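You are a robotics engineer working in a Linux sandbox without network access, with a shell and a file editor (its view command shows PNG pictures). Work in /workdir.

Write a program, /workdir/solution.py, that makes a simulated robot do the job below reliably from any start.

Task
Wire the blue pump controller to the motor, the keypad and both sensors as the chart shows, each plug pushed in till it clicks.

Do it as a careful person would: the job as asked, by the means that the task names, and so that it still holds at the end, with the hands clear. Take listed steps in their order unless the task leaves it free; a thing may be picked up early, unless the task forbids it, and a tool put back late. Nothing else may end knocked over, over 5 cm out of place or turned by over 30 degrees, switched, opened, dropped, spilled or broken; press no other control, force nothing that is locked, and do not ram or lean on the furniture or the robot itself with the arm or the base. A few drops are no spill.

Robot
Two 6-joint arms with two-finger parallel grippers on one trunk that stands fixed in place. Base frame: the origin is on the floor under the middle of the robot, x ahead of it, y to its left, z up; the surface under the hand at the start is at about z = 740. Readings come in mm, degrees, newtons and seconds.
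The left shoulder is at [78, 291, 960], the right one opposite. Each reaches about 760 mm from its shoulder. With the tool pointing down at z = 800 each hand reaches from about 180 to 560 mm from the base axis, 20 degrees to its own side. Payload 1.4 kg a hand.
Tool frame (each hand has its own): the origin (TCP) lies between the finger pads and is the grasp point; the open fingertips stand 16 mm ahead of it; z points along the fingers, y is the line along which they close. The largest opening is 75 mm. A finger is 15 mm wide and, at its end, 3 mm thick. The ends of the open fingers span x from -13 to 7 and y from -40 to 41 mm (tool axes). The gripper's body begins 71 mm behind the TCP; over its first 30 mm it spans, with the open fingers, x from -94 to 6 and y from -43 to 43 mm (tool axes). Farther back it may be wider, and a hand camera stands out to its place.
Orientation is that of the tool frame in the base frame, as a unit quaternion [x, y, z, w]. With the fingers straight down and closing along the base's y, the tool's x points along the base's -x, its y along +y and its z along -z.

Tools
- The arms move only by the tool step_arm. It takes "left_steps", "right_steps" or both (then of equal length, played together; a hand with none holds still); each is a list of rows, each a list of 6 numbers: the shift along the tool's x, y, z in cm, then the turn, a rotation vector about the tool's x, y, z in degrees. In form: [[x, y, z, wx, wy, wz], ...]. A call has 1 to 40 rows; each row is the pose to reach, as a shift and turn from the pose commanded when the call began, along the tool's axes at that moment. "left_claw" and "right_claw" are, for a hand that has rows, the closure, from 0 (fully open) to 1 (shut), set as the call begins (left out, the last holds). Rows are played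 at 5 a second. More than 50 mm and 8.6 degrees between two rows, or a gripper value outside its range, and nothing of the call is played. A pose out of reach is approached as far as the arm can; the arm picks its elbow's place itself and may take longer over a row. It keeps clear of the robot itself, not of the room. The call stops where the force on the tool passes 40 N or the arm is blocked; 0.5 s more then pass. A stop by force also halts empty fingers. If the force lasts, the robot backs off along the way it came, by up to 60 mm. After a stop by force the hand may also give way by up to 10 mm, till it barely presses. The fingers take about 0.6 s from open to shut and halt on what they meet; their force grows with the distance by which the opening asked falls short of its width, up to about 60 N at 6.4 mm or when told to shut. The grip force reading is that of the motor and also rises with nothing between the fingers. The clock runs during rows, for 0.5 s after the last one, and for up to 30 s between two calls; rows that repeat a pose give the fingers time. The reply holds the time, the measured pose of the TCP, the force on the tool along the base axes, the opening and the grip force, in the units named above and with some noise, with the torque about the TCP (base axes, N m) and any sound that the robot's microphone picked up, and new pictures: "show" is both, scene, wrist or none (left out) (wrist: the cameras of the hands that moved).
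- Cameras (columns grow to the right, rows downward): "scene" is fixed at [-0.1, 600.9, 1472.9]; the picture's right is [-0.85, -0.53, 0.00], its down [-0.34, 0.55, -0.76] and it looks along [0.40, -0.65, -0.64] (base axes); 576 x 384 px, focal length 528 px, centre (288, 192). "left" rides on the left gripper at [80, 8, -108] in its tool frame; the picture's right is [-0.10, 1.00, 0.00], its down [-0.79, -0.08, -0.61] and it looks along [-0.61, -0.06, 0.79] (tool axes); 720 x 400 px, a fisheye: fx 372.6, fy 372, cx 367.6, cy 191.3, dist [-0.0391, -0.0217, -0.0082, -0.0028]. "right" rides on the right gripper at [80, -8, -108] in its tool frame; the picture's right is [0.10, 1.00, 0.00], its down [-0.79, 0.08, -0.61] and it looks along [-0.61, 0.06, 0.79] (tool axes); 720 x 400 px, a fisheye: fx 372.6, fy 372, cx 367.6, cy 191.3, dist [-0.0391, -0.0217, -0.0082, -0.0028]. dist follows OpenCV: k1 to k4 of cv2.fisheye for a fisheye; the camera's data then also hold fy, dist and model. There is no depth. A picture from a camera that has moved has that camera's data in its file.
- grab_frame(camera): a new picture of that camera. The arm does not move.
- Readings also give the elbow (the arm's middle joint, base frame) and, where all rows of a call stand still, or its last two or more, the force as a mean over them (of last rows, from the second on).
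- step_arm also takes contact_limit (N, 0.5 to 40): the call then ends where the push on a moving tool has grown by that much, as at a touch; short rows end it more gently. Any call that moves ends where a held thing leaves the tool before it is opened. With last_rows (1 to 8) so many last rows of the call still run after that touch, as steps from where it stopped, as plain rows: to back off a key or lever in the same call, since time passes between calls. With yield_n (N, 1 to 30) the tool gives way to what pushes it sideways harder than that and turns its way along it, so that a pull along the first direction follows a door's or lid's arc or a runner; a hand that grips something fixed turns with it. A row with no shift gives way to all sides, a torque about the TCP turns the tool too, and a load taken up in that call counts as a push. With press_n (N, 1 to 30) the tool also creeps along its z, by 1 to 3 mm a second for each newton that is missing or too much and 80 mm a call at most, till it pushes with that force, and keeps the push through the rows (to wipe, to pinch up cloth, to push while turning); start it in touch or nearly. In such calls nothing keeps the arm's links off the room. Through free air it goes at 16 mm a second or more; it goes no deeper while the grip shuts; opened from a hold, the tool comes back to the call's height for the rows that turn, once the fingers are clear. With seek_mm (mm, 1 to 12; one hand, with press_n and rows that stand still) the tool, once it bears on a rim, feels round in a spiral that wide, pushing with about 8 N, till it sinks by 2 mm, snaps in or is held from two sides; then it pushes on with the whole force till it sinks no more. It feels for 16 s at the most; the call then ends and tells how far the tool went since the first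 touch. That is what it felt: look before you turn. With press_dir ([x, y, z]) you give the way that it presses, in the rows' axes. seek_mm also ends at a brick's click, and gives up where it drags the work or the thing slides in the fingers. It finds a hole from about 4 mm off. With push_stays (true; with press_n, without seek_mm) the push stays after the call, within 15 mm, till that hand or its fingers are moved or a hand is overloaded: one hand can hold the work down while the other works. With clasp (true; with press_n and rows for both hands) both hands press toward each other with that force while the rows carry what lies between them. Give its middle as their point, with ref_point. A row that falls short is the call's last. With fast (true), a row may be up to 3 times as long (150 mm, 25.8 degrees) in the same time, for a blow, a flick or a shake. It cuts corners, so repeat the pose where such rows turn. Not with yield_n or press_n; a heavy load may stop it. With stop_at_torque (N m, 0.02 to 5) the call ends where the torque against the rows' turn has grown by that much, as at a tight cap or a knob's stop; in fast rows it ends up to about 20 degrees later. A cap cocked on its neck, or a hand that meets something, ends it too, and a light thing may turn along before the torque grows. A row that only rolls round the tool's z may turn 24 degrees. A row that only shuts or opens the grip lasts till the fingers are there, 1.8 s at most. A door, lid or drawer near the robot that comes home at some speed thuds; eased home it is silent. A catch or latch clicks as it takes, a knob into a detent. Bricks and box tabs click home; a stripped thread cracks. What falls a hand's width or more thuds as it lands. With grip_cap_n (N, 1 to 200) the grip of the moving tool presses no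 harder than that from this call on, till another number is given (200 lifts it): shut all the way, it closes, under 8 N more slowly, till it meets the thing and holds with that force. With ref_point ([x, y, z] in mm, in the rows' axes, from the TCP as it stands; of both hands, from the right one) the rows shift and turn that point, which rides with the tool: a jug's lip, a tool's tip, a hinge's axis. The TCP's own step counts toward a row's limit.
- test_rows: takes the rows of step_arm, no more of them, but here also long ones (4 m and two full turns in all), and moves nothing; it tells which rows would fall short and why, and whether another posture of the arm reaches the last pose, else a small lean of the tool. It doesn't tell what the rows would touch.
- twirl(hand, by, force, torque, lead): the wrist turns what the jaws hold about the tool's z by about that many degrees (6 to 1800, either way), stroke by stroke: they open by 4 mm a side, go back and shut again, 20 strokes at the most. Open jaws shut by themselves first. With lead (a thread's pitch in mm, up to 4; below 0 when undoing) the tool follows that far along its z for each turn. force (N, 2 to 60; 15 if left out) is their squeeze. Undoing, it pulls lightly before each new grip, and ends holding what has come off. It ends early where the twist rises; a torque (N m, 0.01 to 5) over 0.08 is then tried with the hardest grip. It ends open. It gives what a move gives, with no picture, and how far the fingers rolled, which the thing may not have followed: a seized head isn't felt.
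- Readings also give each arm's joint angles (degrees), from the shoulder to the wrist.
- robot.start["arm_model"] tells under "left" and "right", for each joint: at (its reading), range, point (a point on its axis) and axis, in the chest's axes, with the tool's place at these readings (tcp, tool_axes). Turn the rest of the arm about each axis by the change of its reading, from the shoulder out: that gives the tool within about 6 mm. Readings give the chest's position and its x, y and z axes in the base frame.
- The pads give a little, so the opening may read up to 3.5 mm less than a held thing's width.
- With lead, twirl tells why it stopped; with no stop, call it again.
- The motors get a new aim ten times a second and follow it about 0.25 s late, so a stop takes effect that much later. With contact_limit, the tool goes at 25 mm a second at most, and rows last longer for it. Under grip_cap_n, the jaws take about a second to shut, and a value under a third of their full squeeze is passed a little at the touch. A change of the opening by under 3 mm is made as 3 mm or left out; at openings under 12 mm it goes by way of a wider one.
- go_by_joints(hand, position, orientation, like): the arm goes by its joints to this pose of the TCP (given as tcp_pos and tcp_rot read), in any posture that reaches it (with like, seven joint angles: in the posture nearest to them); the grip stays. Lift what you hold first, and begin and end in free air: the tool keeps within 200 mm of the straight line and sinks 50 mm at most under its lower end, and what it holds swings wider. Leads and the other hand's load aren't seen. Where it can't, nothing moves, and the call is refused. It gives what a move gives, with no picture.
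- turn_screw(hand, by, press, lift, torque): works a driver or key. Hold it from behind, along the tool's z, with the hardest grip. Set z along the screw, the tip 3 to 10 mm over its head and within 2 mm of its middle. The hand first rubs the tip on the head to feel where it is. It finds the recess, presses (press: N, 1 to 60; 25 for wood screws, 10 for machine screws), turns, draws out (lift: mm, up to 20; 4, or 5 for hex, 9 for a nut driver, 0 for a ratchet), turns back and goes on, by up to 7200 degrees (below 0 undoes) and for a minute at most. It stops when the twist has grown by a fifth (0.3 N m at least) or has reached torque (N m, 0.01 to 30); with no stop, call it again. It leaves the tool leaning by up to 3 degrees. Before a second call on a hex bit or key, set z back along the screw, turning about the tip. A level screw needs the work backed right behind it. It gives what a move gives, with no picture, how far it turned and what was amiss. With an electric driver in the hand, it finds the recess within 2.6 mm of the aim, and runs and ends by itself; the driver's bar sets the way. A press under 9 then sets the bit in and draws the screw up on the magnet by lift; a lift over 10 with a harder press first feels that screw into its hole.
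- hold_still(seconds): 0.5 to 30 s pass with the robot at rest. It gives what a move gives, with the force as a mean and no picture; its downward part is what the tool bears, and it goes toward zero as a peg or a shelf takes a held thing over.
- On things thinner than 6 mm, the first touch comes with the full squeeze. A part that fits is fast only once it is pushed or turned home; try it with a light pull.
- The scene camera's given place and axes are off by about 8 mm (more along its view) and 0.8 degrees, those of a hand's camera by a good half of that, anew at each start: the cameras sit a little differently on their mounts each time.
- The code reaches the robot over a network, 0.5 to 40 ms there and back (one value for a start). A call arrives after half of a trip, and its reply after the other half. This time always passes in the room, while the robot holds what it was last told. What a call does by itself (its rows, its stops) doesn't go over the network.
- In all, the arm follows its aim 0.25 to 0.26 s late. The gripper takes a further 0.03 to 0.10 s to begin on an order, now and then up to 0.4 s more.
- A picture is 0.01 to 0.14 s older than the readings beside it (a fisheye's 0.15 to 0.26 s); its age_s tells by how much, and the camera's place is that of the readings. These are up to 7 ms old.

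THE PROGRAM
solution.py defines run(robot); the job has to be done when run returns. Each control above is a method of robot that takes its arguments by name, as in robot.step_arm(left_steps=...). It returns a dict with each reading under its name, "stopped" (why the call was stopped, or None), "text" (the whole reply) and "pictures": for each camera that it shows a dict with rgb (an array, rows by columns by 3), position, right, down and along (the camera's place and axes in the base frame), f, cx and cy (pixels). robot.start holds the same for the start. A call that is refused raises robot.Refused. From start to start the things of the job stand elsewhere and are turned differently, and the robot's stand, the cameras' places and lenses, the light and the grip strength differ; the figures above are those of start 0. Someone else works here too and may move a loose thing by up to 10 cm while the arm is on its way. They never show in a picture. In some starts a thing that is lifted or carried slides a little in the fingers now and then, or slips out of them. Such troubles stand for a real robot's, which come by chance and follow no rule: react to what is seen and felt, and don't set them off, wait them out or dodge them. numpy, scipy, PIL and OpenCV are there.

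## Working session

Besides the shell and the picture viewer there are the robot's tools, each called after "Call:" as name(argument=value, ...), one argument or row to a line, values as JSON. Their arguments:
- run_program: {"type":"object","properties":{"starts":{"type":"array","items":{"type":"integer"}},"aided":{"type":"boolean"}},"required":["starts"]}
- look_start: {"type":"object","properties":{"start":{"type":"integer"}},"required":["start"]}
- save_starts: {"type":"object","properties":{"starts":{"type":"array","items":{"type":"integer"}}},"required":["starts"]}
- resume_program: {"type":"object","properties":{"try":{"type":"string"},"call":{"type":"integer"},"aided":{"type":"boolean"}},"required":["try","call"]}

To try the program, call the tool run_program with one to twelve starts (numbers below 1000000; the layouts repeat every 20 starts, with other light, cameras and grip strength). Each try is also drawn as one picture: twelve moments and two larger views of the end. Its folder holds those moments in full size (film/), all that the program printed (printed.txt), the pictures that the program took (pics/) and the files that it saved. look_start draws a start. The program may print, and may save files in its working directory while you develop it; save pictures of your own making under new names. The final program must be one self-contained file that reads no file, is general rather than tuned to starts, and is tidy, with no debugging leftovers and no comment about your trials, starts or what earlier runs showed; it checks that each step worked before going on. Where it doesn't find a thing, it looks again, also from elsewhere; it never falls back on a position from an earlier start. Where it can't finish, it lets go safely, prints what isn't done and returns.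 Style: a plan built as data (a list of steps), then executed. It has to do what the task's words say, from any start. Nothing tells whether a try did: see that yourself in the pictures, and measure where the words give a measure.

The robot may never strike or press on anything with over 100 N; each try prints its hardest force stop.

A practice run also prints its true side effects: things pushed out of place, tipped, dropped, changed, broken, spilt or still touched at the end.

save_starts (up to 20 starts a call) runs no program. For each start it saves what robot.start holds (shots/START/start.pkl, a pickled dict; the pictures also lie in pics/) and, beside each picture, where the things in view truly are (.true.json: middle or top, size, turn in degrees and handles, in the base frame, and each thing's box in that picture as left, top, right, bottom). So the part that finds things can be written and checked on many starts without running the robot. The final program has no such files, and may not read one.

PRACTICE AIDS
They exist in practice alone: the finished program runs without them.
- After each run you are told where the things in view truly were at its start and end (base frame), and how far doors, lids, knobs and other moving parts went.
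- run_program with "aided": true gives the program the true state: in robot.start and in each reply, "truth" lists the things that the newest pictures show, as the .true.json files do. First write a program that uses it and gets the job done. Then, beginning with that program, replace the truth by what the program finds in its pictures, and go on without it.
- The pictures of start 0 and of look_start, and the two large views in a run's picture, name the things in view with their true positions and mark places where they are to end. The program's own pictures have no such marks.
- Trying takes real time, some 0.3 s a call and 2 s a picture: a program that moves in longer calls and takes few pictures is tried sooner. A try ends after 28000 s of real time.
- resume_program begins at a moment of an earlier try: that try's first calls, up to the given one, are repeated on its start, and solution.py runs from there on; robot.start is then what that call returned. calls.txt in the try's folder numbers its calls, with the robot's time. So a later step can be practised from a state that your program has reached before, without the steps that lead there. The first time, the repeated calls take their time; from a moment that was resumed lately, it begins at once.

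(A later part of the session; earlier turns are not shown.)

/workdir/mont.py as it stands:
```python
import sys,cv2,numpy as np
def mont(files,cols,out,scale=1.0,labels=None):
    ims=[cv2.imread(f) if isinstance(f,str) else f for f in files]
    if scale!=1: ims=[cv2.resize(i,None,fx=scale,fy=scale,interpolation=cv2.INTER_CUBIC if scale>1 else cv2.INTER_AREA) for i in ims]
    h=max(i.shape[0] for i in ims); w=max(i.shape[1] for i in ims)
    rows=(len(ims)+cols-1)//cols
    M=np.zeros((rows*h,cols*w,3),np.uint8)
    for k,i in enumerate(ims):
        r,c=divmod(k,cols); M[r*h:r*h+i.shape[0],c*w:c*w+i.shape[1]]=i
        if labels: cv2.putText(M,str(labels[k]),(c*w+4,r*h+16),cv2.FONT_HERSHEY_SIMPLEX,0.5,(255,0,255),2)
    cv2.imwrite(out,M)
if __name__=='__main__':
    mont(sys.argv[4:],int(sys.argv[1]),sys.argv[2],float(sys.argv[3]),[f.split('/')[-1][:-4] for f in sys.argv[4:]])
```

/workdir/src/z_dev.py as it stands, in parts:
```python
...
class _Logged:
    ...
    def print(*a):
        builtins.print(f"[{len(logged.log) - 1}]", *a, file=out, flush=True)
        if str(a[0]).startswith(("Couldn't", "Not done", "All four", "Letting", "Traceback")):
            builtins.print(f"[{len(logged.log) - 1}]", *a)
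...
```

```bash
cd /workdir; grep -v "look {" runs/015_start1/out.txt | grep -v "feed [63]" | cut -c1-260
```

```text
[0] STEP find the devices with the left hand
[7] {'motor': array([544.3 , 360.35,   0.04]), 'pressure sensor': array([ 544.49, -139.53,    0.12]), 'keypad': array([544.46, 240.38,   0.13]), 'controller': array([544.31,  50.32,  -0.02])} [ 0.19  0.11 -0.56 -0.26  0.12 -0.05]
[7] STEP find the devices with the right hand
[14] {'keypad': array([542.96, 229.7 ,  -0.99]), 'controller': array([539.02,  39.63,  -1.16]), 'flow sensor': array([ 532.89, -269.  ,   -0.95]), 'pressure sensor': array([ 535.22, -149.82,   -0.98]), 'motor': array([545.18, 349.57,  -1.1 ])} [-1.    0.11  0.
[14] STEP plug the yellow lead into the keypad
[16] seen [('yellow', array([474.,  65.]), -120, np.False_, 2.47), ('yellow', array([436.,  87.]), -119, np.False_, 2.44), ('blue', array([438., -64.]), 82, np.False_, 2.16), ('blue', array([395., -58.]), 82, np.False_, 2.15)]
[16] pick yellow [473.75  65.04 748.02] -120 left 0 36 False
[18] hover 0.85 0.9 [ 1.84  0.33 -2.34  2.47  2.57  0.08] [473.12  63.28 745.69] -120
[19] hover 0.91 0.89 [-1.07  0.09  0.97  0.43 -0.33 -0.03] [473.73  64.17 747.97] -120
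[28] miss [ 0.22  0.49 -0.31 -0.11  0.27  0.11]
[30] grip 0.65 [ 0.15 -0.25  0.6  -2.12  0.96 -0.05] 14.8 [-0.32 -0.29 10.75]
[30] set down [473.33  50.   747.  ] -80
[34] pick yellow [473.33  50.   747.  ] -80 left 35 36 False
[35] hover 0.9 0.85 [-0.24 -1.28 -0.21  0.16 -0.13 -3.29] [472.03  50.02 746.79] -83
[36] hover 0.91 0.81 [-1.02 -0.32  0.72 -1.16  0.38 -0.23] [471.6   51.   747.72] -84
[44] miss [ 0.25 -1.   -0.17  0.23  0.05 -0.21]
[46] grip 0.92 [ 1.56 -1.53  0.24 -0.2   0.16 -0.11] 15.1 [-10.1    0.24  10.79]
[47] grip 0.8 [-1.92  0.11  0.66 -0.13  0.3  -0.6 ] 15.1 [-8.23  0.02 10.08]
[48] grip 0.84 [-0.87  0.01  0.38  0.19  0.55 -0.43] 15.1 [-7.45 -0.02  9.63]
[49] grip 0.77 [-0.04  0.01  0.06  0.42 -0.25  0.11] 15.1 [-7.37  0.06  9.61]
[52] feed 0 -0.3 [-12.32   0.42   0.34   0.15   0.31   0.07] ([514.0, 240.0, 784.0], -89.0, 91)
[53] feed -3 1.1 [-10.94   0.1    0.74  -0.17   0.5   -0.13] ([515.0, 240.0, 785.0], -89.0, 91)
[54] stroke 14 5.1 [-6.9  -0.04  0.31 -0.03 -0.53 -0.11] None 15.1 ([520.0, 240.0, 784.0], -89.0, 92)
[55] stroke 18 6.1 [-5.94 -0.49  0.7  -0.06 -0.27 -0.16] None 15.1 ([521.0, 240.0, 784.0], -89.0, 91)
[56] stroke 22 10.7 [-1.31 -0.68  1.01 -0.05 -0.83  0.03] snap 15.1 ([525.0, 240.0, 784.0], -89.0, 91)
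[58] STEP plug the yellow lead into the controller
[59] seen [('yellow', array([410., 128.]), -74, np.False_, 2.47), ('blue', array([394., -57.]), 82, np.False_, 2.3), ('blue', array([438., -64.]), 81, np.False_, 2.25)]
[59] pick yellow [410.43 128.45 748.56] -74 left 35 36 False
[60] hover 0.91 0.85 [ 0.48  0.6  -0.69  0.53  1.14  0.3 ] [411.13 128.15 747.86] -73
[61] hover 0.91 0.81 [0.61 0.26 0.76 0.62 0.63 0.24] [411.55 127.64 747.76] -73
[64] miss [-0.19  0.37 -0.29  0.08 -0.04 -0.22]
[66] grip 0.92 [ 2.51  1.18  0.1   0.88 -0.84  0.25] 15.1 [-9.66  0.35 11.71]
[67] grip 0.79 [-1.61 -0.01  0.65  0.87  1.01 -0.86] 15.1 [-8.25  0.4  10.91]
[68] grip 0.79 [-0.72  0.09  0.32  0.1   0.36 -0.08] 15.1 [-7.59  0.32 10.54]
[69] grip 0.81 [-0.69  0.03  0.25 -0.01 -0.28  0.05] 15.1 [-6.85  0.3  10.33]
[72] feed 0 0.2 [-11.75   0.33  -0.47   0.04   0.02  -0.08] ([514.0, 122.0, 784.0], -90.0, 91)
[73] feed -3 0.2 [-11.75   0.63  -0.79   0.21   0.66  -0.06] ([514.0, 122.0, 783.0], -89.0, 90)
[74] stroke 14 3.1 [-8.89 -0.23  0.41 -0.11 -0.4  -0.09] None 15.1 ([517.0, 122.0, 784.0], -89.0, 91)
[75] stroke 18 4.7 [-7.28 -0.61  0.49 -0.15 -0.7  -0.03] None 15.1 ([519.0, 122.0, 784.0], -89.0, 92)
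[76] stroke 22 5.4 [-6.63 -0.72  0.32 -0.   -0.6  -0.3 ] None 15.1 ([519.0, 122.0, 784.0], -90.0, 91)
[77] stroke 28 6.3 [-5.73 -0.91  0.43 -0.01 -0.49 -0.19] None 15.1 ([520.0, 122.0, 784.0], -90.0, 91)
[78] stroke 32 7.2 [-4.81 -0.32  0.57  0.06 -0.39 -0.17] None 15.1 ([521.0, 122.0, 784.0], -89.0, 91)
[79] stroke 36 8.1 [-3.86 -0.42  0.55  0.12 -0.42 -0.23] None 15.1 ([522.0, 122.0, 784.0], -90.0, 91)
[80] stroke 36 9.0 [-3.05 -0.7   0.58  0.15 -0.49 -0.31] None 15.1 ([523.0, 122.0, 785.0], -90.0, 91)
[81] stroke -12 8.8 [-3.2  -0.84  0.68  0.06 -0.36 -0.26] None 15.1 ([523.0, 122.0, 785.0], -90.0, 91)
[82] stroke -16 -0.8 [-12.76   0.83  -5.06   0.17   1.63  -0.48] None 15.1 ([512.0, 122.0, 779.0], -90.0, 90)
[84] grip 0.77 [ 0.1   0.07 -0.07 -0.68 -0.93  0.54] 15.1 [-6.78  0.17 10.51]
[85] grip 0.81 [ 0.35 -0.1  -0.04  0.51 -0.2  -0.37] 15.1 [-7.09  0.32 10.57]
[88] feed 0 -1.5 [-13.53   0.59  -0.9   -0.08   0.24  -0.03] ([512.0, 123.0, 784.0], -89.0, 90)
[89] feed -3 1.6 [-10.38   0.5    0.59   0.19   0.53  -0.16] ([515.0, 122.0, 785.0], -90.0, 90)
[90] stroke 14 6.4 [-5.57 -0.19  0.52 -0.   -0.79  0.06] None 15.1 ([520.0, 122.0, 784.0], -89.0, 91)
[91] stroke 18 7.0 [-5.02 -0.78  0.58 -0.01 -0.18 -0.23] None 15.1 ([520.0, 122.0, 785.0], -90.0, 91)
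[92] stroke 22 11.4 [-0.6  -1.47  0.26 -0.27 -0.98 -0.08] snap 15.1 ([525.0, 122.0, 785.0], -89.0, 91)
[94] STEP plug the blue lead into the pressure sensor
[96] seen [('blue', array([438., -63.]), 83, np.False_, 2.5), ('blue', array([395., -57.]), 83, np.False_, 2.5), ('white', array([335.,  42.]), 91, np.False_, 2.17), ('red', array([339., 252.]), -55, np.False_, 1.86)]
[96] pick blue [438.46 -63.24 747.29] 83 right 35 34 False
[97] hover 0.91 0.84 [ 2.32 -0.29 -1.24  0.69  0.7  -0.74] [439.05 -60.96 746.09] 82
[98] hover 0.9 0.84 [ 0.37 -0.21 -0.15  0.97  0.08  0.15] [439.3  -60.61 746.85] 82
[102] miss [ 0.42 -0.33 -0.01 -0.06  0.2  -0.1 ]
[104] grip 0.84 [ 1.9  -1.27 -0.93 -0.14 -2.15  1.29] 12.9 [-8.51 -0.49 12.66]
[105] grip 0.78 [-2.52 -0.16  1.08 -1.01  1.78  0.79] 13.2 [-6.35 -0.45 11.38]
[106] grip 0.74 [-1.9  -0.08  0.79 -0.45  0.52  0.37] 13.2 [-4.55 -0.42 10.54]
[107] grip 0.72 [-0.8   0.    0.37 -0.4   0.16  0.14] 12.9 [-3.78 -0.49 10.16]
[110] feed 0 -0.7 [-9.73  1.4   0.68  0.38  0.63  0.48] ([515.0, -139.0, 785.0], -92.0, 90)
[111] feed -3 -0.4 [-9.4   1.26  0.86  0.25  0.87  0.34] ([515.0, -139.0, 785.0], -92.0, 90)
[112] stroke 14 3.2 [-5.83  1.11  0.77  0.32 -0.38  0.08] None 12.9 ([518.0, -139.0, 784.0], -92.0, 91)
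[113] stroke 18 3.8 [-5.18  1.29  0.57  0.18 -0.17  0.16] None 12.9 ([519.0, -139.0, 784.0], -92.0, 91)
[114] stroke 22 7.8 [-1.15  1.82  0.66  0.19 -1.02  0.08] snap 12.9 ([523.0, -139.0, 784.0], -92.0, 92)
[116] STEP plug the blue lead into the controller
[117] seen [('blue', array([425., -19.]), 53, np.False_, 2.33), ('white', array([335.,  42.]), 91, np.False_, 2.21), ('red', array([340., 253.]), -55, np.False_, 1.87), ('red', array([303., 211.]), -54, np.False_, 1.84)]
[117] pick blue [425.35 -18.68 748.11] 53 right 35 34 False
[118] hover 0.91 0.83 [ 0.84 -0.23 -0.43  0.05  0.25  0.1 ] [426.03 -18.14 747.68] 53
[119] hover 0.9 0.85 [ 1.3   0.07  0.19  0.79 -0.04  0.09] [426.76 -17.06 747.19] 53
[129] miss [-1.16 -0.49 -0.04  0.11 -0.28  0.05]
[131] grip 0.84 [ 0.32  1.54  0.59 -0.53  0.24  1.53] 12.9 [-7.78 -0.66 10.82]
[132] grip 0.7 [-1.86 -0.15  0.68 -0.84  0.03  0.78] 12.9 [-5.93 -0.59 10.13]
[133] grip 0.7 [ 0.83  0.01 -0.45  0.12 -0.46 -0.34] 12.9 [-6.67 -0.62 10.64]
[134] grip 0.68 [ 0.01 -0.    0.07 -0.08 -0.16  0.19] 12.9 [-6.66 -0.6  10.59]
[137] feed 0 0.2 [-8.82  0.02 -0.29 -0.07  0.1   0.15] ([513.0, -23.0, 785.0], -92.0, 90)
[138] feed -3 1.1 [-7.87  1.36  0.11  0.1   0.4   0.36] ([514.0, -21.0, 785.0], -92.0, 89)
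[139] stroke 14 4.6 [-4.35  3.18  0.43  0.58 -0.5   0.17] None 12.9 ([518.0, -21.0, 785.0], -92.0, 90)
[140] stroke 18 8.1 [-0.9   2.53 -0.06  0.6  -0.78 -0.03] None 12.9 ([522.0, -21.0, 785.0], -92.0, 90)
[141] stroke 22 10.3 [ 1.27  2.11  0.3   0.41 -0.53  0.19] snap 12.9 ([524.0, -21.0, 785.0], -92.0, 90)
[143] STEP plug the red lead into the motor
[145] seen [('red', array([338., 248.]), -56, np.False_, 2.47), ('red', array([302., 208.]), -56, np.False_, 2.37), ('white', array([332.,  41.]), 90, np.False_, 1.92), ('white', array([289.,  39.]), 92, np.False_, 1.89)]
[145] pick red [337.56 248.32 747.48] -56 left 35 42 False
[146] hover 0.93 0.85 [2.76 3.02 0.62 1.62 6.66 2.28] [341.58 247.77 748.31] -54
[147] hover 0.91 0.88 [ 0.72  0.35  0.13 -0.23  0.17  0.09] [342.28 247.39 748.13] -54
[154] miss [ 1.32 -1.89 -0.7   0.36  0.34 -0.44]
[156] grip 0.9 [ 0.63  1.77  0.09  0.96 -0.05  0.92] 21.0 [-7.35  0.26  9.79]
[157] grip 0.85 [-1.3   0.16  0.61  0.2   0.28 -0.04] 21.0 [-6.09  0.13  9.15]
[158] grip 0.82 [-1.18  0.15  0.34 -0.25  1.14 -0.19] 21.0 [-5.09 -0.07  8.71]
[159] grip 0.78 [ 0.18  0.05 -0.14 -0.23 -0.06  0.1 ] 21.0 [-5.27 -0.15  8.86]
[162] feed 0 -0.4 [-12.44  -0.56  -0.05  -0.24   0.22  -0.01] ([513.0, 359.0, 784.0], -90.0, 91)
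[163] feed -3 0.3 [-11.7   -0.07  -0.8    0.05   0.65   0.11] ([514.0, 359.0, 783.0], -90.0, 91)
[164] stroke 14 5.3 [-6.7   0.48  0.04  0.17 -0.8  -0.05] None 21.0 ([519.0, 360.0, 784.0], -90.0, 92)
[165] stroke 18 6.5 [-5.46  0.69  0.27  0.07 -0.16 -0.04] None 21.0 ([520.0, 360.0, 784.0], -90.0, 92)
[166] stroke 22 9.1 [-2.94  1.37  0.39  0.2  -0.49  0.01] None 21.0 ([523.0, 360.0, 784.0], -90.0, 92)
[167] stroke 28 11.0 [-0.98  1.82  0.2   0.17 -0.58  0.23] snap 21.0 ([525.0, 360.0, 784.0], -90.0, 92)
[169] STEP plug the red lead into the controller
[170] seen [('red', array([304., 199.]), -81, np.False_, 2.49), ('white', array([331.,  42.]), 90, np.False_, 2.12), ('white', array([290.,  38.]), 92, np.False_, 1.89)]
[170] pick red [303.5  198.81 748.21] -81 left 35 42 False
[171] hover 0.92 0.86 [ 1.28  3.24 -0.21  0.91  2.24  0.3 ] [306.91 198.07 747.96] -80
[172] hover 0.92 0.87 [ 0.93  1.58  0.4  -0.47  0.04 -0.13] [308.63 197.42 748.4 ] -80
[176] miss [-0.24  0.02 -0.12  0.24  0.1  -0.  ]
[178] grip 0.91 [-1.2   0.46  1.03  0.59  0.95  0.45] 21.0 [-6.66  0.07  8.95]
[179] grip 0.77 [-2.09  0.26  0.55 -0.17  0.48 -0.23] 21.0 [-4.64 -0.23  8.36]
[180] grip 0.79 [ 0.87  0.02 -0.2   0.22 -0.31  0.33] 21.0 [-5.47 -0.18  8.6 ]
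[181] grip 0.84 [ 0.19 -0.11 -0.07  0.18  0.14 -0.18] 21.0 [-5.68 -0.07  8.66]
[184] feed 0 0.0 [-11.97   0.27  -0.02   0.1    0.05   0.06] ([514.0, 74.0, 784.0], -91.0, 92)
[185] feed -3 0.3 [-11.71   0.71   0.12  -0.09   0.3   -0.05] ([514.0, 74.0, 784.0], -91.0, 91)
[186] stroke 14 3.8 [-8.24  0.33  0.13 -0.04 -0.58 -0.08] None 21.0 ([518.0, 74.0, 784.0], -91.0, 92)
[187] stroke 18 4.4 [-7.63  0.37  0.33 -0.02 -0.53 -0.15] None 21.0 ([519.0, 74.0, 784.0], -91.0, 92)
[188] stroke 22 4.9 [-7.09  0.29  0.18  0.13 -0.38 -0.41] None 21.0 ([519.0, 74.0, 784.0], -91.0, 92)
[189] stroke 28 5.3 [-6.67  0.07  0.15  0.06 -0.41 -0.32] None 21.0 ([520.0, 74.0, 784.0], -91.0, 92)
[190] stroke 32 6.2 [-5.81  0.1   0.48  0.2  -0.08 -0.38] None 21.0 ([521.0, 74.0, 784.0], -91.0, 92)
[191] stroke 36 7.8 [-4.2   0.22  0.4   0.16 -0.47 -0.54] None 21.0 ([522.0, 74.0, 784.0], -91.0, 92)
[192] stroke 36 8.5 [-3.55  0.97  0.62  0.06 -0.35 -0.48] None 21.0 ([523.0, 75.0, 784.0], -91.0, 91)
[193] stroke -12 8.6 [-3.45  0.74  0.57 -0.04 -0.3  -0.32] None 21.0 ([523.0, 74.0, 784.0], -91.0, 91)
[194] stroke -16 7.5 [-4.5   1.14  0.79  0.05  0.1  -0.16] None 21.0 ([521.0, 74.0, 785.0], -91.0, 91)
[195] stroke -20 -0.3 [-12.26   2.74  -4.86   0.35   1.6   -0.24] None 21.3 ([513.0, 73.0, 780.0], -92.0, 98)
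[197] grip 0.73 [ 1.27 -0.18  0.46 -1.12 -8.29 -1.43] 21.3 [-5.69 -0.21  9.11]
[198] grip 0.84 [ 0.92 -0.11 -0.5  -0.02 -0.15  0.04] 21.3 [-6.59 -0.1   9.63]
[201] feed 0 -0.0 [-12.04  -0.07   0.45   0.01   0.21  -0.12] ([512.0, 74.0, 785.0], -90.0, 91)
[202] feed -3 1.1 [-10.87   1.94  -1.6    0.19   0.34  -0.05] ([513.0, 75.0, 783.0], -90.0, 91)
[203] stroke 14 6.4 [-5.64  0.04 -0.33 -0.3  -1.03  0.16] None 21.0 ([519.0, 74.0, 784.0], -90.0, 93)
[204] stroke 18 7.1 [-4.95 -0.09 -0.07  0.02 -0.3  -0.12] None 21.0 ([520.0, 74.0, 784.0], -90.0, 92)
[205] stroke 22 9.8 [-2.23 -0.49  0.12  0.05 -0.84  0.01] None 21.0 ([523.0, 74.0, 784.0], -90.0, 92)
[206] stroke 28 11.5 [-0.53 -0.84  0.08 -0.33 -0.6  -0.46] snap 21.0 ([525.0, 74.0, 784.0], -90.0, 92)
[208] STEP plug the white lead into the flow sensor
[210] seen [('white', array([333.,  41.]), 92, np.False_, 2.42), ('white', array([290.,  40.]), 91, np.False_, 2.02)]
[210] pick white [333.27  40.94 748.89] 92 right 35 34 False
[211] hover 0.91 0.81 [ 0.48 -2.6  -0.45 -0.16  0.78 -0.37] [335.84  41.51 748.38] 91
[212] hover 0.88 0.76 [1.09 0.07 1.29 0.99 0.43 0.14] [335.74  42.6  748.29] 92
[221] miss [-0.51 -0.33 -0.59 -0.01 -0.18  0.08]
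[223] grip 0.79 [ 1.06  1.78  1.17 -0.38  0.86  1.71] 13.2 [-8.92 -0.28 10.54]
[224] grip 0.74 [ 0.16 -0.01 -0.08 -0.28 -0.31  0.01] 13.2 [-9.02 -0.31 10.67]
[225] grip 0.79 [-0.81 -0.01 -0.07 -0.28 -1.17  0.05] 13.2 [-7.99 -0.35 10.91]
[226] grip 0.81 [ 0.04 -0.01  0.06  0.08  0.04  0.04] 13.2 [-8.04 -0.33 10.84]
[229] feed 0 -1.7 [-10.72   0.5   -1.84   0.04   0.54   0.22] ([510.0, -261.0, 783.0], -91.0, 89)
[230] feed -3 2.8 [-6.19 -0.51 -1.51 -0.1   0.18 -0.11] ([515.0, -261.0, 783.0], -91.0, 90)
[231] stroke 14 6.5 [-2.46  0.77 -0.13  0.24 -0.72  0.06] None 13.2 ([518.0, -260.0, 785.0], -91.0, 91)
[232] stroke 18 7.5 [-1.51  1.16 -0.2   0.3  -0.55  0.11] None 13.2 ([519.0, -260.0, 785.0], -91.0, 90)
[233] stroke 22 11.6 [ 2.6   0.72  0.18  0.01 -0.96  0.25] snap 12.9 ([524.0, -260.0, 785.0], -91.0, 91)
[235] STEP plug the white lead into the controller
[236] seen [('white', array([291.,  32.]), 96, np.False_, 2.4)]
[236] pick white [291.11  32.03 748.58] 96 right 35 34 False
[237] hover 0.91 0.81 [ 1.01 -2.64  1.11 -1.85  0.78  0.54] [293.69  33.32 749.55] 97
[238] hover 0.85 0.81 [ 2.64  0.37  1.28  1.76 -0.08  0.42] [293.01  35.89 748.28] 97
[249] miss [ 0.57  1.37 -1.75 -0.26  0.35  0.36]
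[251] grip 0.61 [ 1.03  0.66  1.17 -0.58  0.06  1.92] 13.2 [-9.04 -0.31 10.9 ]
[252] grip 0.72 [-1.97 -0.04  0.24 -0.32 -1.5  -0.04] 13.2 [-6.79 -0.33 10.83]
[253] grip 0.74 [-0.97 -0.02  0.43  0.02  0.46  0.15] 13.2 [-5.9  -0.29 10.35]
[254] grip 0.72 [ 0.59 -0.03 -0.25  0.18 -0.38 -0.12] 13.2 [-6.42 -0.24 10.65]
[257] feed 0 -0.8 [-9.78 -0.06 -1.33 -0.12  0.3   0.15] ([513.0, 25.0, 784.0], -91.0, 89)
[258] feed -3 0.4 [-8.57 -1.85 -2.42 -0.53  0.77  0.12] ([514.0, 24.0, 783.0], -91.0, 89)
[259] stroke 14 0.1 [-8.86 -2.02 -3.56 -0.31  0.42  0.02] None 13.2 ([514.0, 23.0, 781.0], -91.0, 89)
[260] stroke 18 -0.0 [-9.03 -2.48 -1.87 -0.41  0.48 -0.11] None 13.2 ([514.0, 23.0, 783.0], -92.0, 89)
[262] grip 0.72 [ 0.12  0.12 -0.08  0.27  0.01 -0.03] 12.9 [-6.54 -0.31 10.73]
[263] grip 0.76 [-1.87  0.01  0.78 -0.07  0.49  0.58] 12.9 [-4.76 -0.28  9.91]
[266] feed 0 -0.8 [-9.8  -0.82 -1.22 -0.18  0.12 -0.01] ([515.0, 25.0, 783.0], -92.0, 90)
[267] feed -3 -0.9 [-9.86  0.83  0.62 -0.28  0.74  0.45] ([514.0, 27.0, 785.0], -92.0, 89)
[268] stroke 14 3.3 [-5.7   1.73  0.61  0.3  -0.74 -0.12] None 12.9 ([519.0, 27.0, 785.0], -92.0, 91)
[269] stroke 18 7.4 [-1.64  2.27  0.53  0.29 -0.99  0.01] snap 12.9 ([523.0, 27.0, 785.0], -92.0, 91)
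[271] STEP see that the yellow plug is home in the keypad
[273] check keypad yellow 0.91 0.88 [-1.11 -0.57  0.66  0.39 -0.43  1.19]
[273] STEP see that the yellow plug is home in the controller
[274] check controller yellow 0.92 0.89 [-1.35  0.07  0.64  0.49 -0.64  0.46]
[274] STEP see that the blue plug is home in the pressure sensor
[276] check pressure sensor blue 0.85 0.81 [-0.7   0.53 -0.    0.92 -0.19 -1.5 ]
[276] STEP see that the blue plug is home in the controller
[277] check controller blue 0.9 0.86 [-0.26  0.52 -0.05  1.47 -0.5  -1.59]
[277] STEP see that the red plug is home in the motor
[279] check motor red 0.8 0.78 [-1.27  0.11  0.78 -0.18  0.21  0.36]
[279] STEP see that the red plug is home in the controller
[280] check controller red 0.86 0.83 [-2.05  0.28  1.13  0.88 -0.51  0.28]
[280] STEP see that the white plug is home in the flow sensor
[282] check flow sensor white 0.92 0.85 [-0.03  0.34  0.02  0.3   0.08 -0.76]
[282] STEP see that the white plug is home in the controller
[283] check controller white 0.9 0.87 [-0.45  0.77 -0.02  0.71  0.33 -2.03]
[283] STEP take the left hand clear
[283] STEP take the right hand clear
[284] All four leads are plugged in.
```

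View /workdir/runs/015_start1/film.png

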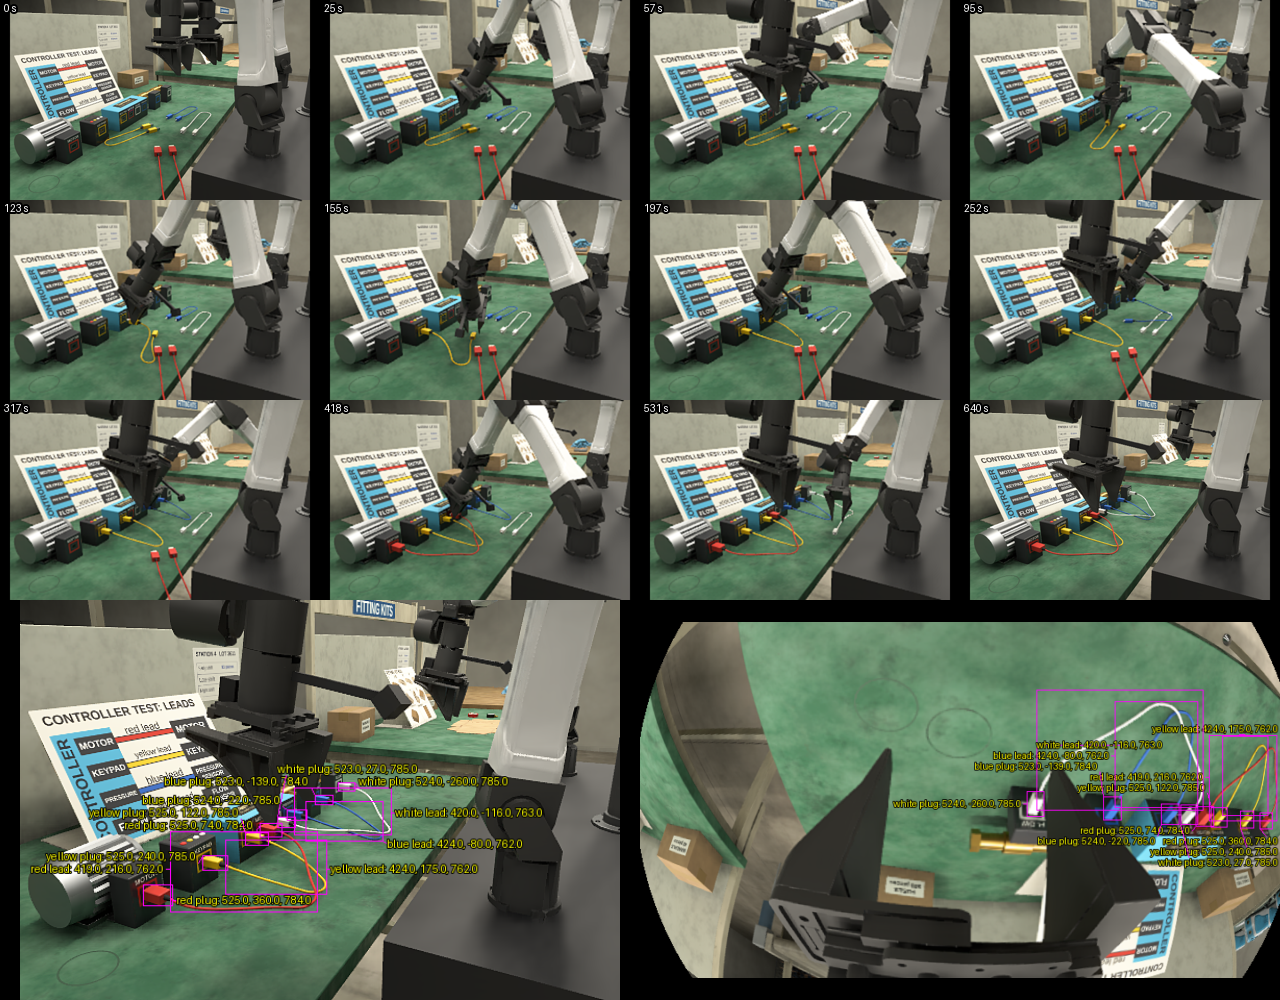

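```bash
cd /workdir; grep -v "look {" runs/015_start0/out.txt | grep -v "feed [63]" | sed -n '/STEP plug the blue lead into the pressure/,$p' | cut -c1-200
```

```text
[65] STEP plug the blue lead into the pressure sensor
[67] seen [('blue', array([422.,  60.]), 81, np.False_, 2.5), ('blue', array([465.,  51.]), 82, np.False_, 2.5), ('white', array([462., -82.]), 93, np.False_, 2.34), ('white', array([419., -85.]), 95,
[67] pick blue [465.39  51.41 746.78] 82 right 35 34 False
[68] hover 0.91 0.85 [ 1.5   0.82 -0.31  1.38  1.51 -1.76] [464.8   53.03 746.54] 80
[69] hover 0.9 0.83 [ 0.29  0.15 -0.26  0.52 -0.46 -0.26] [464.71  53.34 746.74] 80
[77] miss [ 0.16 -1.23 -0.85 -0.09  0.22  0.11]
[79] grip 0.79 [ 0.22  0.35  0.38 -0.54 -0.95  1.41] 13.1 [-8.17 -0.34 11.21]
[80] grip 0.86 [-0.49 -0.    0.2  -0.8   0.23  0.05] 13.1 [-7.72 -0.49 10.97]
[81] grip 0.84 [-0.4  -0.06  0.06 -0.07 -0.   -0.06] 13.1 [-7.32 -0.45 10.9 ]
[82] grip 0.81 [ 0.27  0.02 -0.08 -0.14 -0.15 -0.05] 13.1 [-7.56 -0.5  11.01]
[85] feed 0 -1.6 [-10.62  -1.37  -2.59  -0.13   0.3   -0.04] ([511.0, -142.0, 783.0], -91.0, 89)
[86] feed -3 2.1 [-6.91  0.77 -0.04  0.05  0.37  0.17] ([514.0, -140.0, 785.0], -91.0, 89)
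[87] stroke 14 3.9 [-5.15  0.94 -0.14  0.24 -0.38 -0.01] None 13.0 ([516.0, -140.0, 785.0], -91.0, 90)
[88] stroke 18 6.6 [-2.45  1.74 -0.05  0.19 -0.44  0.05] None 13.0 ([519.0, -140.0, 785.0], -91.0, 90)
[89] stroke 22 10.4 [ 1.38  2.4  -0.14  0.26 -1.1   0.12] snap 13.0 ([524.0, -140.0, 785.0], -91.0, 91)
[91] STEP plug the blue lead into the controller
[92] seen [('blue', array([398., -16.]), 58, np.False_, 2.5), ('red', array([368.,  96.]), -91, np.False_, 2.47), ('white', array([461., -83.]), 95, np.False_, 2.32), ('white', array([ 350., -153.]), 
[92] pick blue [398.14 -15.93 747.51] 58 right 35 34 False
[93] hover 0.91 0.84 [ 1.19  0.02 -0.11 -0.15 -0.04 -0.  ] [398.76 -14.91 747.4 ] 58
[94] hover 0.9 0.83 [ 0.83 -0.2   0.32  0.89  0.39  0.02] [399.37 -14.31 747.32] 58
[100] miss [-0.14 -0.14 -0.24 -0.07  0.19 -0.18]
[102] grip 0.77 [ 1.23  0.29  0.7  -0.34 -0.25  1.44] 13.0 [-7.59 -0.3  10.7 ]
[103] grip 0.77 [-0.02 -0.11 -0.07  0.11  0.04 -0.2 ] 13.0 [-7.58 -0.19 10.76]
[104] grip 0.72 [-0.14  0.02  0.01 -0.1  -0.18 -0.  ] 13.0 [-7.4  -0.23 10.78]
[105] grip 0.7 [ 0.52  0.02 -0.12 -0.2  -0.13  0.05] 13.0 [-7.9  -0.29 10.92]
[108] feed 0 -0.4 [-9.45  0.77 -0.58  0.16  0.08 -0.07] ([512.0, -22.0, 785.0], -91.0, 90)
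[109] feed -3 1.5 [-7.52 -0.76 -1.42 -0.06  0.2  -0.15] ([514.0, -23.0, 784.0], -91.0, 90)
[110] stroke 14 5.4 [-3.61  1.27 -0.43  0.38 -0.82 -0.07] None 13.0 ([518.0, -22.0, 785.0], -91.0, 91)
[111] stroke 18 9.7 [ 0.67  2.88 -0.29  0.4  -1.19 -0.04] snap 13.0 ([524.0, -22.0, 785.0], -91.0, 91)
[113] STEP plug the red lead into the motor
[115] seen [('red', array([367.,  96.]), -94, np.False_, 2.49), ('red', array([323.,  99.]), -94, np.False_, 2.49), ('white', array([461., -83.]), 93, np.False_, 2.18), ('white', array([372., -96.]), 
[115] pick red [366.75  96.4  749.8 ] -94 left 35 42 False
[116] hover 0.93 0.87 [ 0.56  1.4  -1.32 -0.09  1.14  0.59] [368.11  95.72 748.49] -94
[117] hover 0.94 0.91 [ 0.93  0.02  0.02 -0.    0.1  -0.14] [368.07  94.79 748.02] -94
[124] miss [ 0.06 -1.42 -0.3   0.34 -0.16 -0.04]
[126] grip 0.95 [ 0.2   3.89  0.8   0.94 -0.73  0.3 ] 21.1 [-7.15  0.31  9.87]
[127] grip 0.95 [-0.03  0.11 -0.02  0.98 -0.01 -0.17] 21.1 [-7.12  0.35  9.88]
[128] grip 0.88 [-0.27  0.04  0.1   0.    0.3  -0.04] 21.1 [-6.9   0.31  9.74]
[129] grip 0.92 [-0.48  0.03  0.2  -0.12  0.13 -0.35] 21.1 [-6.44  0.21  9.53]
[132] feed 0 0.2 [-11.78  -0.04  -0.63   0.16   0.26  -0.05] ([512.0, 360.0, 784.0], -89.0, 90)
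[133] feed -3 1.2 [-10.83  -0.76  -2.09  -0.19   0.54  -0.  ] ([513.0, 360.0, 783.0], -89.0, 90)
[134] stroke 14 1.2 [-10.83  -0.25  -2.14   0.04   0.4   -0.11] None 21.1 ([513.0, 360.0, 782.0], -90.0, 90)
[135] stroke 18 1.2 [-10.8   -0.03  -2.76   0.1    0.26   0.03] None 21.1 ([513.0, 360.0, 782.0], -89.0, 90)
[137] grip 0.91 [ 0.25  0.01 -0.1   0.07 -0.08  0.03] 21.1 [-6.68  0.22  9.65]
[138] grip 0.91 [-0.07  0.    0.05 -0.01  0.03 -0.04] 21.1 [-6.61  0.21  9.59]
[141] feed 0 -0.8 [-12.77   0.48  -1.     0.25   0.49  -0.11] ([511.0, 361.0, 784.0], -90.0, 90)
[142] feed -3 3.1 [-8.85 -0.4   0.34 -0.03  0.18 -0.06] ([514.0, 360.0, 785.0], -90.0, 90)
[143] stroke 14 4.9 [-7.14 -0.07  0.37  0.09 -0.21 -0.14] None 21.1 ([516.0, 360.0, 785.0], -90.0, 91)
[144] stroke 18 8.4 [-3.64  0.69  0.08  0.16 -0.58 -0.01] None 21.1 ([520.0, 360.0, 785.0], -90.0, 91)
[145] stroke 22 13.2 [ 1.2   0.52  0.43 -0.01 -0.81 -0.26] snap 21.1 ([525.0, 360.0, 785.0], -90.0, 91)
[147] STEP plug the red lead into the controller
[148] seen [('red', array([319., 104.]), -82, np.False_, 2.5), ('white', array([370., -95.]), 88, np.False_, 2.03)]
[148] pick red [319.32 103.93 749.14] -82 left 35 42 False
[149] hover 0.93 0.86 [ 1.77  3.4  -0.72  0.64  0.64  0.11] [322.93 102.66 748.37] -82
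[150] hover 0.93 0.92 [ 0.96  0.2   0.09 -0.23  0.1   0.01] [323.27 101.74 748.09] -82
[158] miss [ 0.49  0.36 -0.34 -0.26  0.11  0.2 ]
[160] grip 0.93 [-1.03 -1.43  0.7   0.3   0.26 -0.49] 21.1 [-7.84 -0.01  9.08]
[161] grip 0.84 [-0.28  0.04  0.16  0.57  0.82 -0.33] 21.1 [-7.69 -0.01  8.81]
[162] grip 0.9 [ 0.28 -0.25 -0.09 -0.92 -0.71 -0.97] 21.1 [-7.86 -0.04  9.  ]
[163] grip 0.92 [ 0.35  0.08 -0.15  0.06 -0.13  0.48] 21.1 [-8.19 -0.04  9.17]
[166] feed 0 -1.3 [-13.26   1.01  -1.53  -0.02   0.38   0.14] ([511.0, 75.0, 783.0], -90.0, 90)
[167] feed -3 2.0 [-10.04   0.81   0.17   0.29   0.35  -0.04] ([514.0, 75.0, 785.0], -90.0, 90)
[168] stroke 14 6.9 [-5.11 -1.19 -0.16 -0.21 -1.05 -0.1 ] None 21.1 ([520.0, 74.0, 784.0], -90.0, 92)
[169] stroke 18 7.0 [-5.03 -1.24 -0.35 -0.05 -0.76 -0.4 ] None 21.1 ([520.0, 74.0, 784.0], -90.0, 91)
[170] stroke 22 10.6 [-1.42 -0.51  0.22 -0.42 -0.69 -0.31] None 21.1 ([523.0, 74.0, 785.0], -90.0, 91)
[171] stroke 28 12.2 [ 0.16 -1.05  0.57 -0.14 -0.25 -0.36] snap 21.1 ([525.0, 74.0, 785.0], -90.0, 91)
[173] STEP plug the white lead into the flow sensor
[175] seen [('white', array([371., -94.]), 88, np.False_, 2.44), ('white', array([458., -82.]), 94, np.False_, 2.43)]
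[175] pick white [458.3  -82.08 747.35] 94 right 35 34 False
[176] hover 0.97 0.86 [ 1.65 -3.12 -1.03  0.16  0.08  0.45] [461.29 -80.22 746.31] 94
[177] hover 0.62 0.56 [ 0.45  0.32 -0.51  2.53  0.31  1.51] [460.93 -79.79 746.49] 96
[184] miss [ 0.31 -0.52  0.62  0.1   0.07  0.2 ]
[186] grip 0.68 [ 0.33  0.38 -0.43  0.07 -0.2   1.04] 13.0 [-8.25 -0.23 10.51]
[187] grip 0.86 [ 0.02 -0.1   0.06 -0.39  0.28  0.06] 13.0 [-8.32 -0.2  10.41]
[188] grip 0.79 [-0.41 -0.02 -0.12  0.06 -1.18  0.13] 13.0 [-7.69 -0.16 10.69]
[189] grip 0.82 [-0.06  0.01  0.04 -0.04 -0.1  -0.01] 13.0 [-7.61 -0.17 10.66]
[192] feed 0 -0.6 [-9.59 -0.12 -1.15 -0.06  0.27 -0.13] ([512.0, -260.0, 784.0], -91.0, 89)
[193] feed -3 1.7 [-7.27  1.13 -1.76  0.63  0.5   0.22] ([514.0, -260.0, 783.0], -91.0, 89)
[194] stroke 14 5.6 [-3.45  0.65  0.25  0.53 -0.4  -0.02] None 13.0 ([518.0, -260.0, 785.0], -91.0, 90)
[195] stroke 18 7.1 [-1.92  0.58  0.18  0.49 -0.43 -0.15] None 13.0 ([519.0, -260.0, 785.0], -91.0, 90)
[196] stroke 22 11.1 [ 2.13  1.21  0.09  0.4  -0.53 -0.14] snap 13.0 ([524.0, -260.0, 785.0], -91.0, 90)
[198] STEP plug the white lead into the controller
[199] seen [('white', array([ 413., -142.]), 85, np.False_, 2.21)]
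[199] pick white [ 412.85 -142.27  746.45] 85 right 35 34 False
[200] hover 0.94 0.85 [ 1.59 -1.87  1.34  1.08  0.84 -0.03] [ 414.83 -140.8   747.75] 85
[201] hover 0.9 0.81 [-0.03 -0.03  0.93  0.77  2.02 -0.16] [ 414.86 -140.83  747.93] 85
[207] miss [-0.29  0.54  0.5  -0.04  0.09 -0.12]
[209] grip 0.69 [3.58 1.12 0.2  0.25 1.93 0.01] 13.9 [-11.37  -0.46  10.53]
[210] grip 0.68 [-0.79 -0.18 -0.02 -0.42 -0.98  0.13] 14.2 [-10.4   -0.34  10.73]
[211] grip 0.56 [ 0.43 -0.02  0.07 -0.62  1.68 -0.44] 14.4 [-11.13  -0.51  10.33]
[212] grip 0.58 [ 0.36  0.11 -0.14 -0.28 -0.85  0.79] 14.0 [-11.34  -0.51  10.64]
[215] feed 0 -2.2 [-11.15 -16.9   -5.34  -3.46   0.71  -1.39] ([509.0, 8.0, 780.0], -96.0, 90)
[216] feed -3 2.3 [ -6.66 -15.5   -2.54  -3.23   0.25  -1.9 ] ([513.0, 9.0, 783.0], -97.0, 90)
[217] stroke 14 -8.3 [-17.33 -14.71  -9.38  -3.07   2.66  -0.51] None 2.3 ([519.0, 1.0, 776.0], -144.0, 110)
[218] stroke 18 -7.4 [-16.42  -6.61  -4.02  -1.17   0.53  -0.39] None 1.6 ([520.0, 2.0, 775.0], -133.0, 95)
[220] grip 0.0 [0. 0. 0. 0. 0. 0.] 1.6 [-11.34  -0.51  10.64]
[220] Couldn't plug the white lead into the controller: the white plug isn't seen between the fingers
[223] seen []
[224] seen []
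[225] seen []
[226] seen []
[227] seen []
[227] Couldn't plug the white lead into the controller: no loose white plug was found
[228] seen []
[229] seen []
[230] seen []
[231] seen []
[232] seen []
[232] Couldn't plug the white lead into the controller: no loose white plug was found
[233] seen []
[234] seen []
[235] seen []
[236] seen []
[237] seen []
[237] Couldn't plug the white lead into the controller: no loose white plug was found
[237] STEP see that the yellow plug is home in the keypad
[239] check keypad yellow 0.89 0.85 [-0.43 -0.11  0.13 -0.12 -0.33  0.34]
[239] STEP see that the yellow plug is home in the controller
[240] check controller yellow 0.91 0.88 [-0.92  0.45  0.27  0.06 -0.65 -0.41]
[240] STEP see that the blue plug is home in the pressure sensor
[242] check pressure sensor blue 0.83 0.81 [-2.88  1.29 -0.24  2.23 -0.57 -3.01]
[242] STEP see that the blue plug is home in the controller
[243] check controller blue 0.88 0.83 [-3.21 -0.73  0.78 -2.71 -0.85  2.18]
[243] STEP see that the red plug is home in the motor
[245] check motor red 0.83 0.8 [-0.66  0.19  0.4   0.24 -0.17  0.74]
[245] STEP see that the red plug is home in the controller
[246] check controller red 0.87 0.8 [-0.83  0.32  0.31 -0.24 -0.72 -0.03]
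[246] STEP see that the white plug is home in the flow sensor
[248] check flow sensor white 0.86 0.83 [-0.19  1.09  0.17  0.29  0.36 -2.64]
[248] STEP see that the white plug is home in the controller
[249] check controller white 0.19 0.13 [11.19 -3.09  0.08 -0.24 -0.11  0.57]
[249] STEP take the left hand clear
[249] STEP take the right hand clear
[250] Not done: plug the white lead into the controller
```

View /workdir/runs/015_start0/film.png

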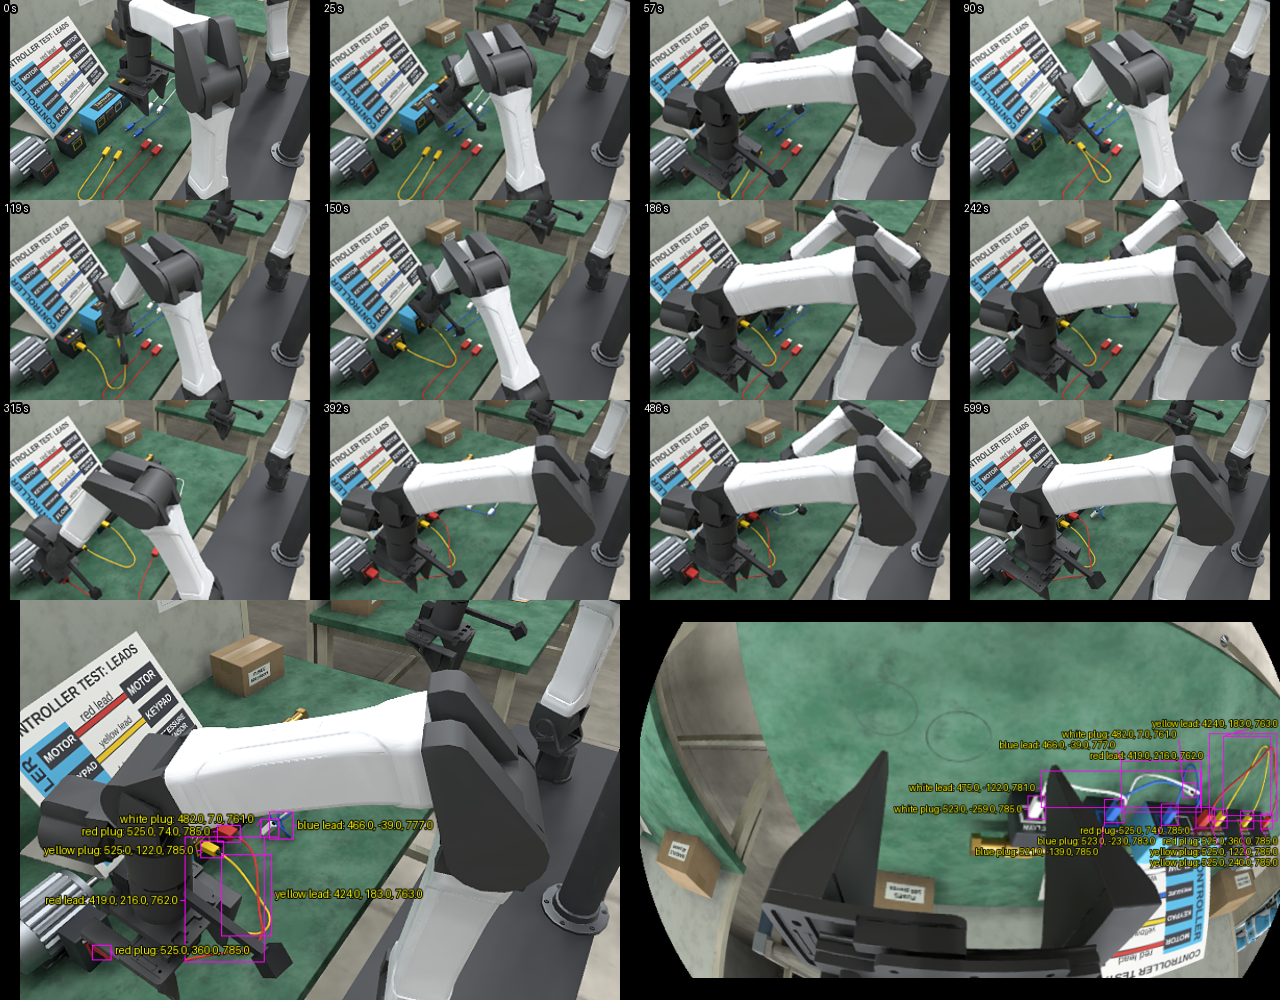

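```bash
cd /workdir; cat > pv.py <<'E'
import sys,pickle,numpy as np,cv2
from mont import mont
run=sys.argv[1]; L=pickle.load(open(f'/workdir/runs/{run}/log.pkl','rb'))
ids=[]
for a in sys.argv[4:]:
    if '-' in a: x,y=map(int,a.split('-')); ids+=list(range(x,y+1))
    else: ids.append(int(a))
ims=[];lab=[]
for i in ids:
    for h,p in L[i][2].get('pictures',{}).items():
        ims.append(np.ascontiguousarray(np.asarray(p['rgb'])[...,::-1])); lab.append(f'{i} {h}')
mont(ims,int(sys.argv[2]),'/workdir/tmp/pv.png',float(sys.argv[3]),lab)
print(lab)
E
python3 pv.py 015_start0 3 0.75 175-177 187 199-201 209-212 223
```

```text
['175 right', '176 right', '177 right', '187 right', '199 right', '200 right', '201 right', '209 right', '210 right', '211 right', '212 right', '223 right']
```

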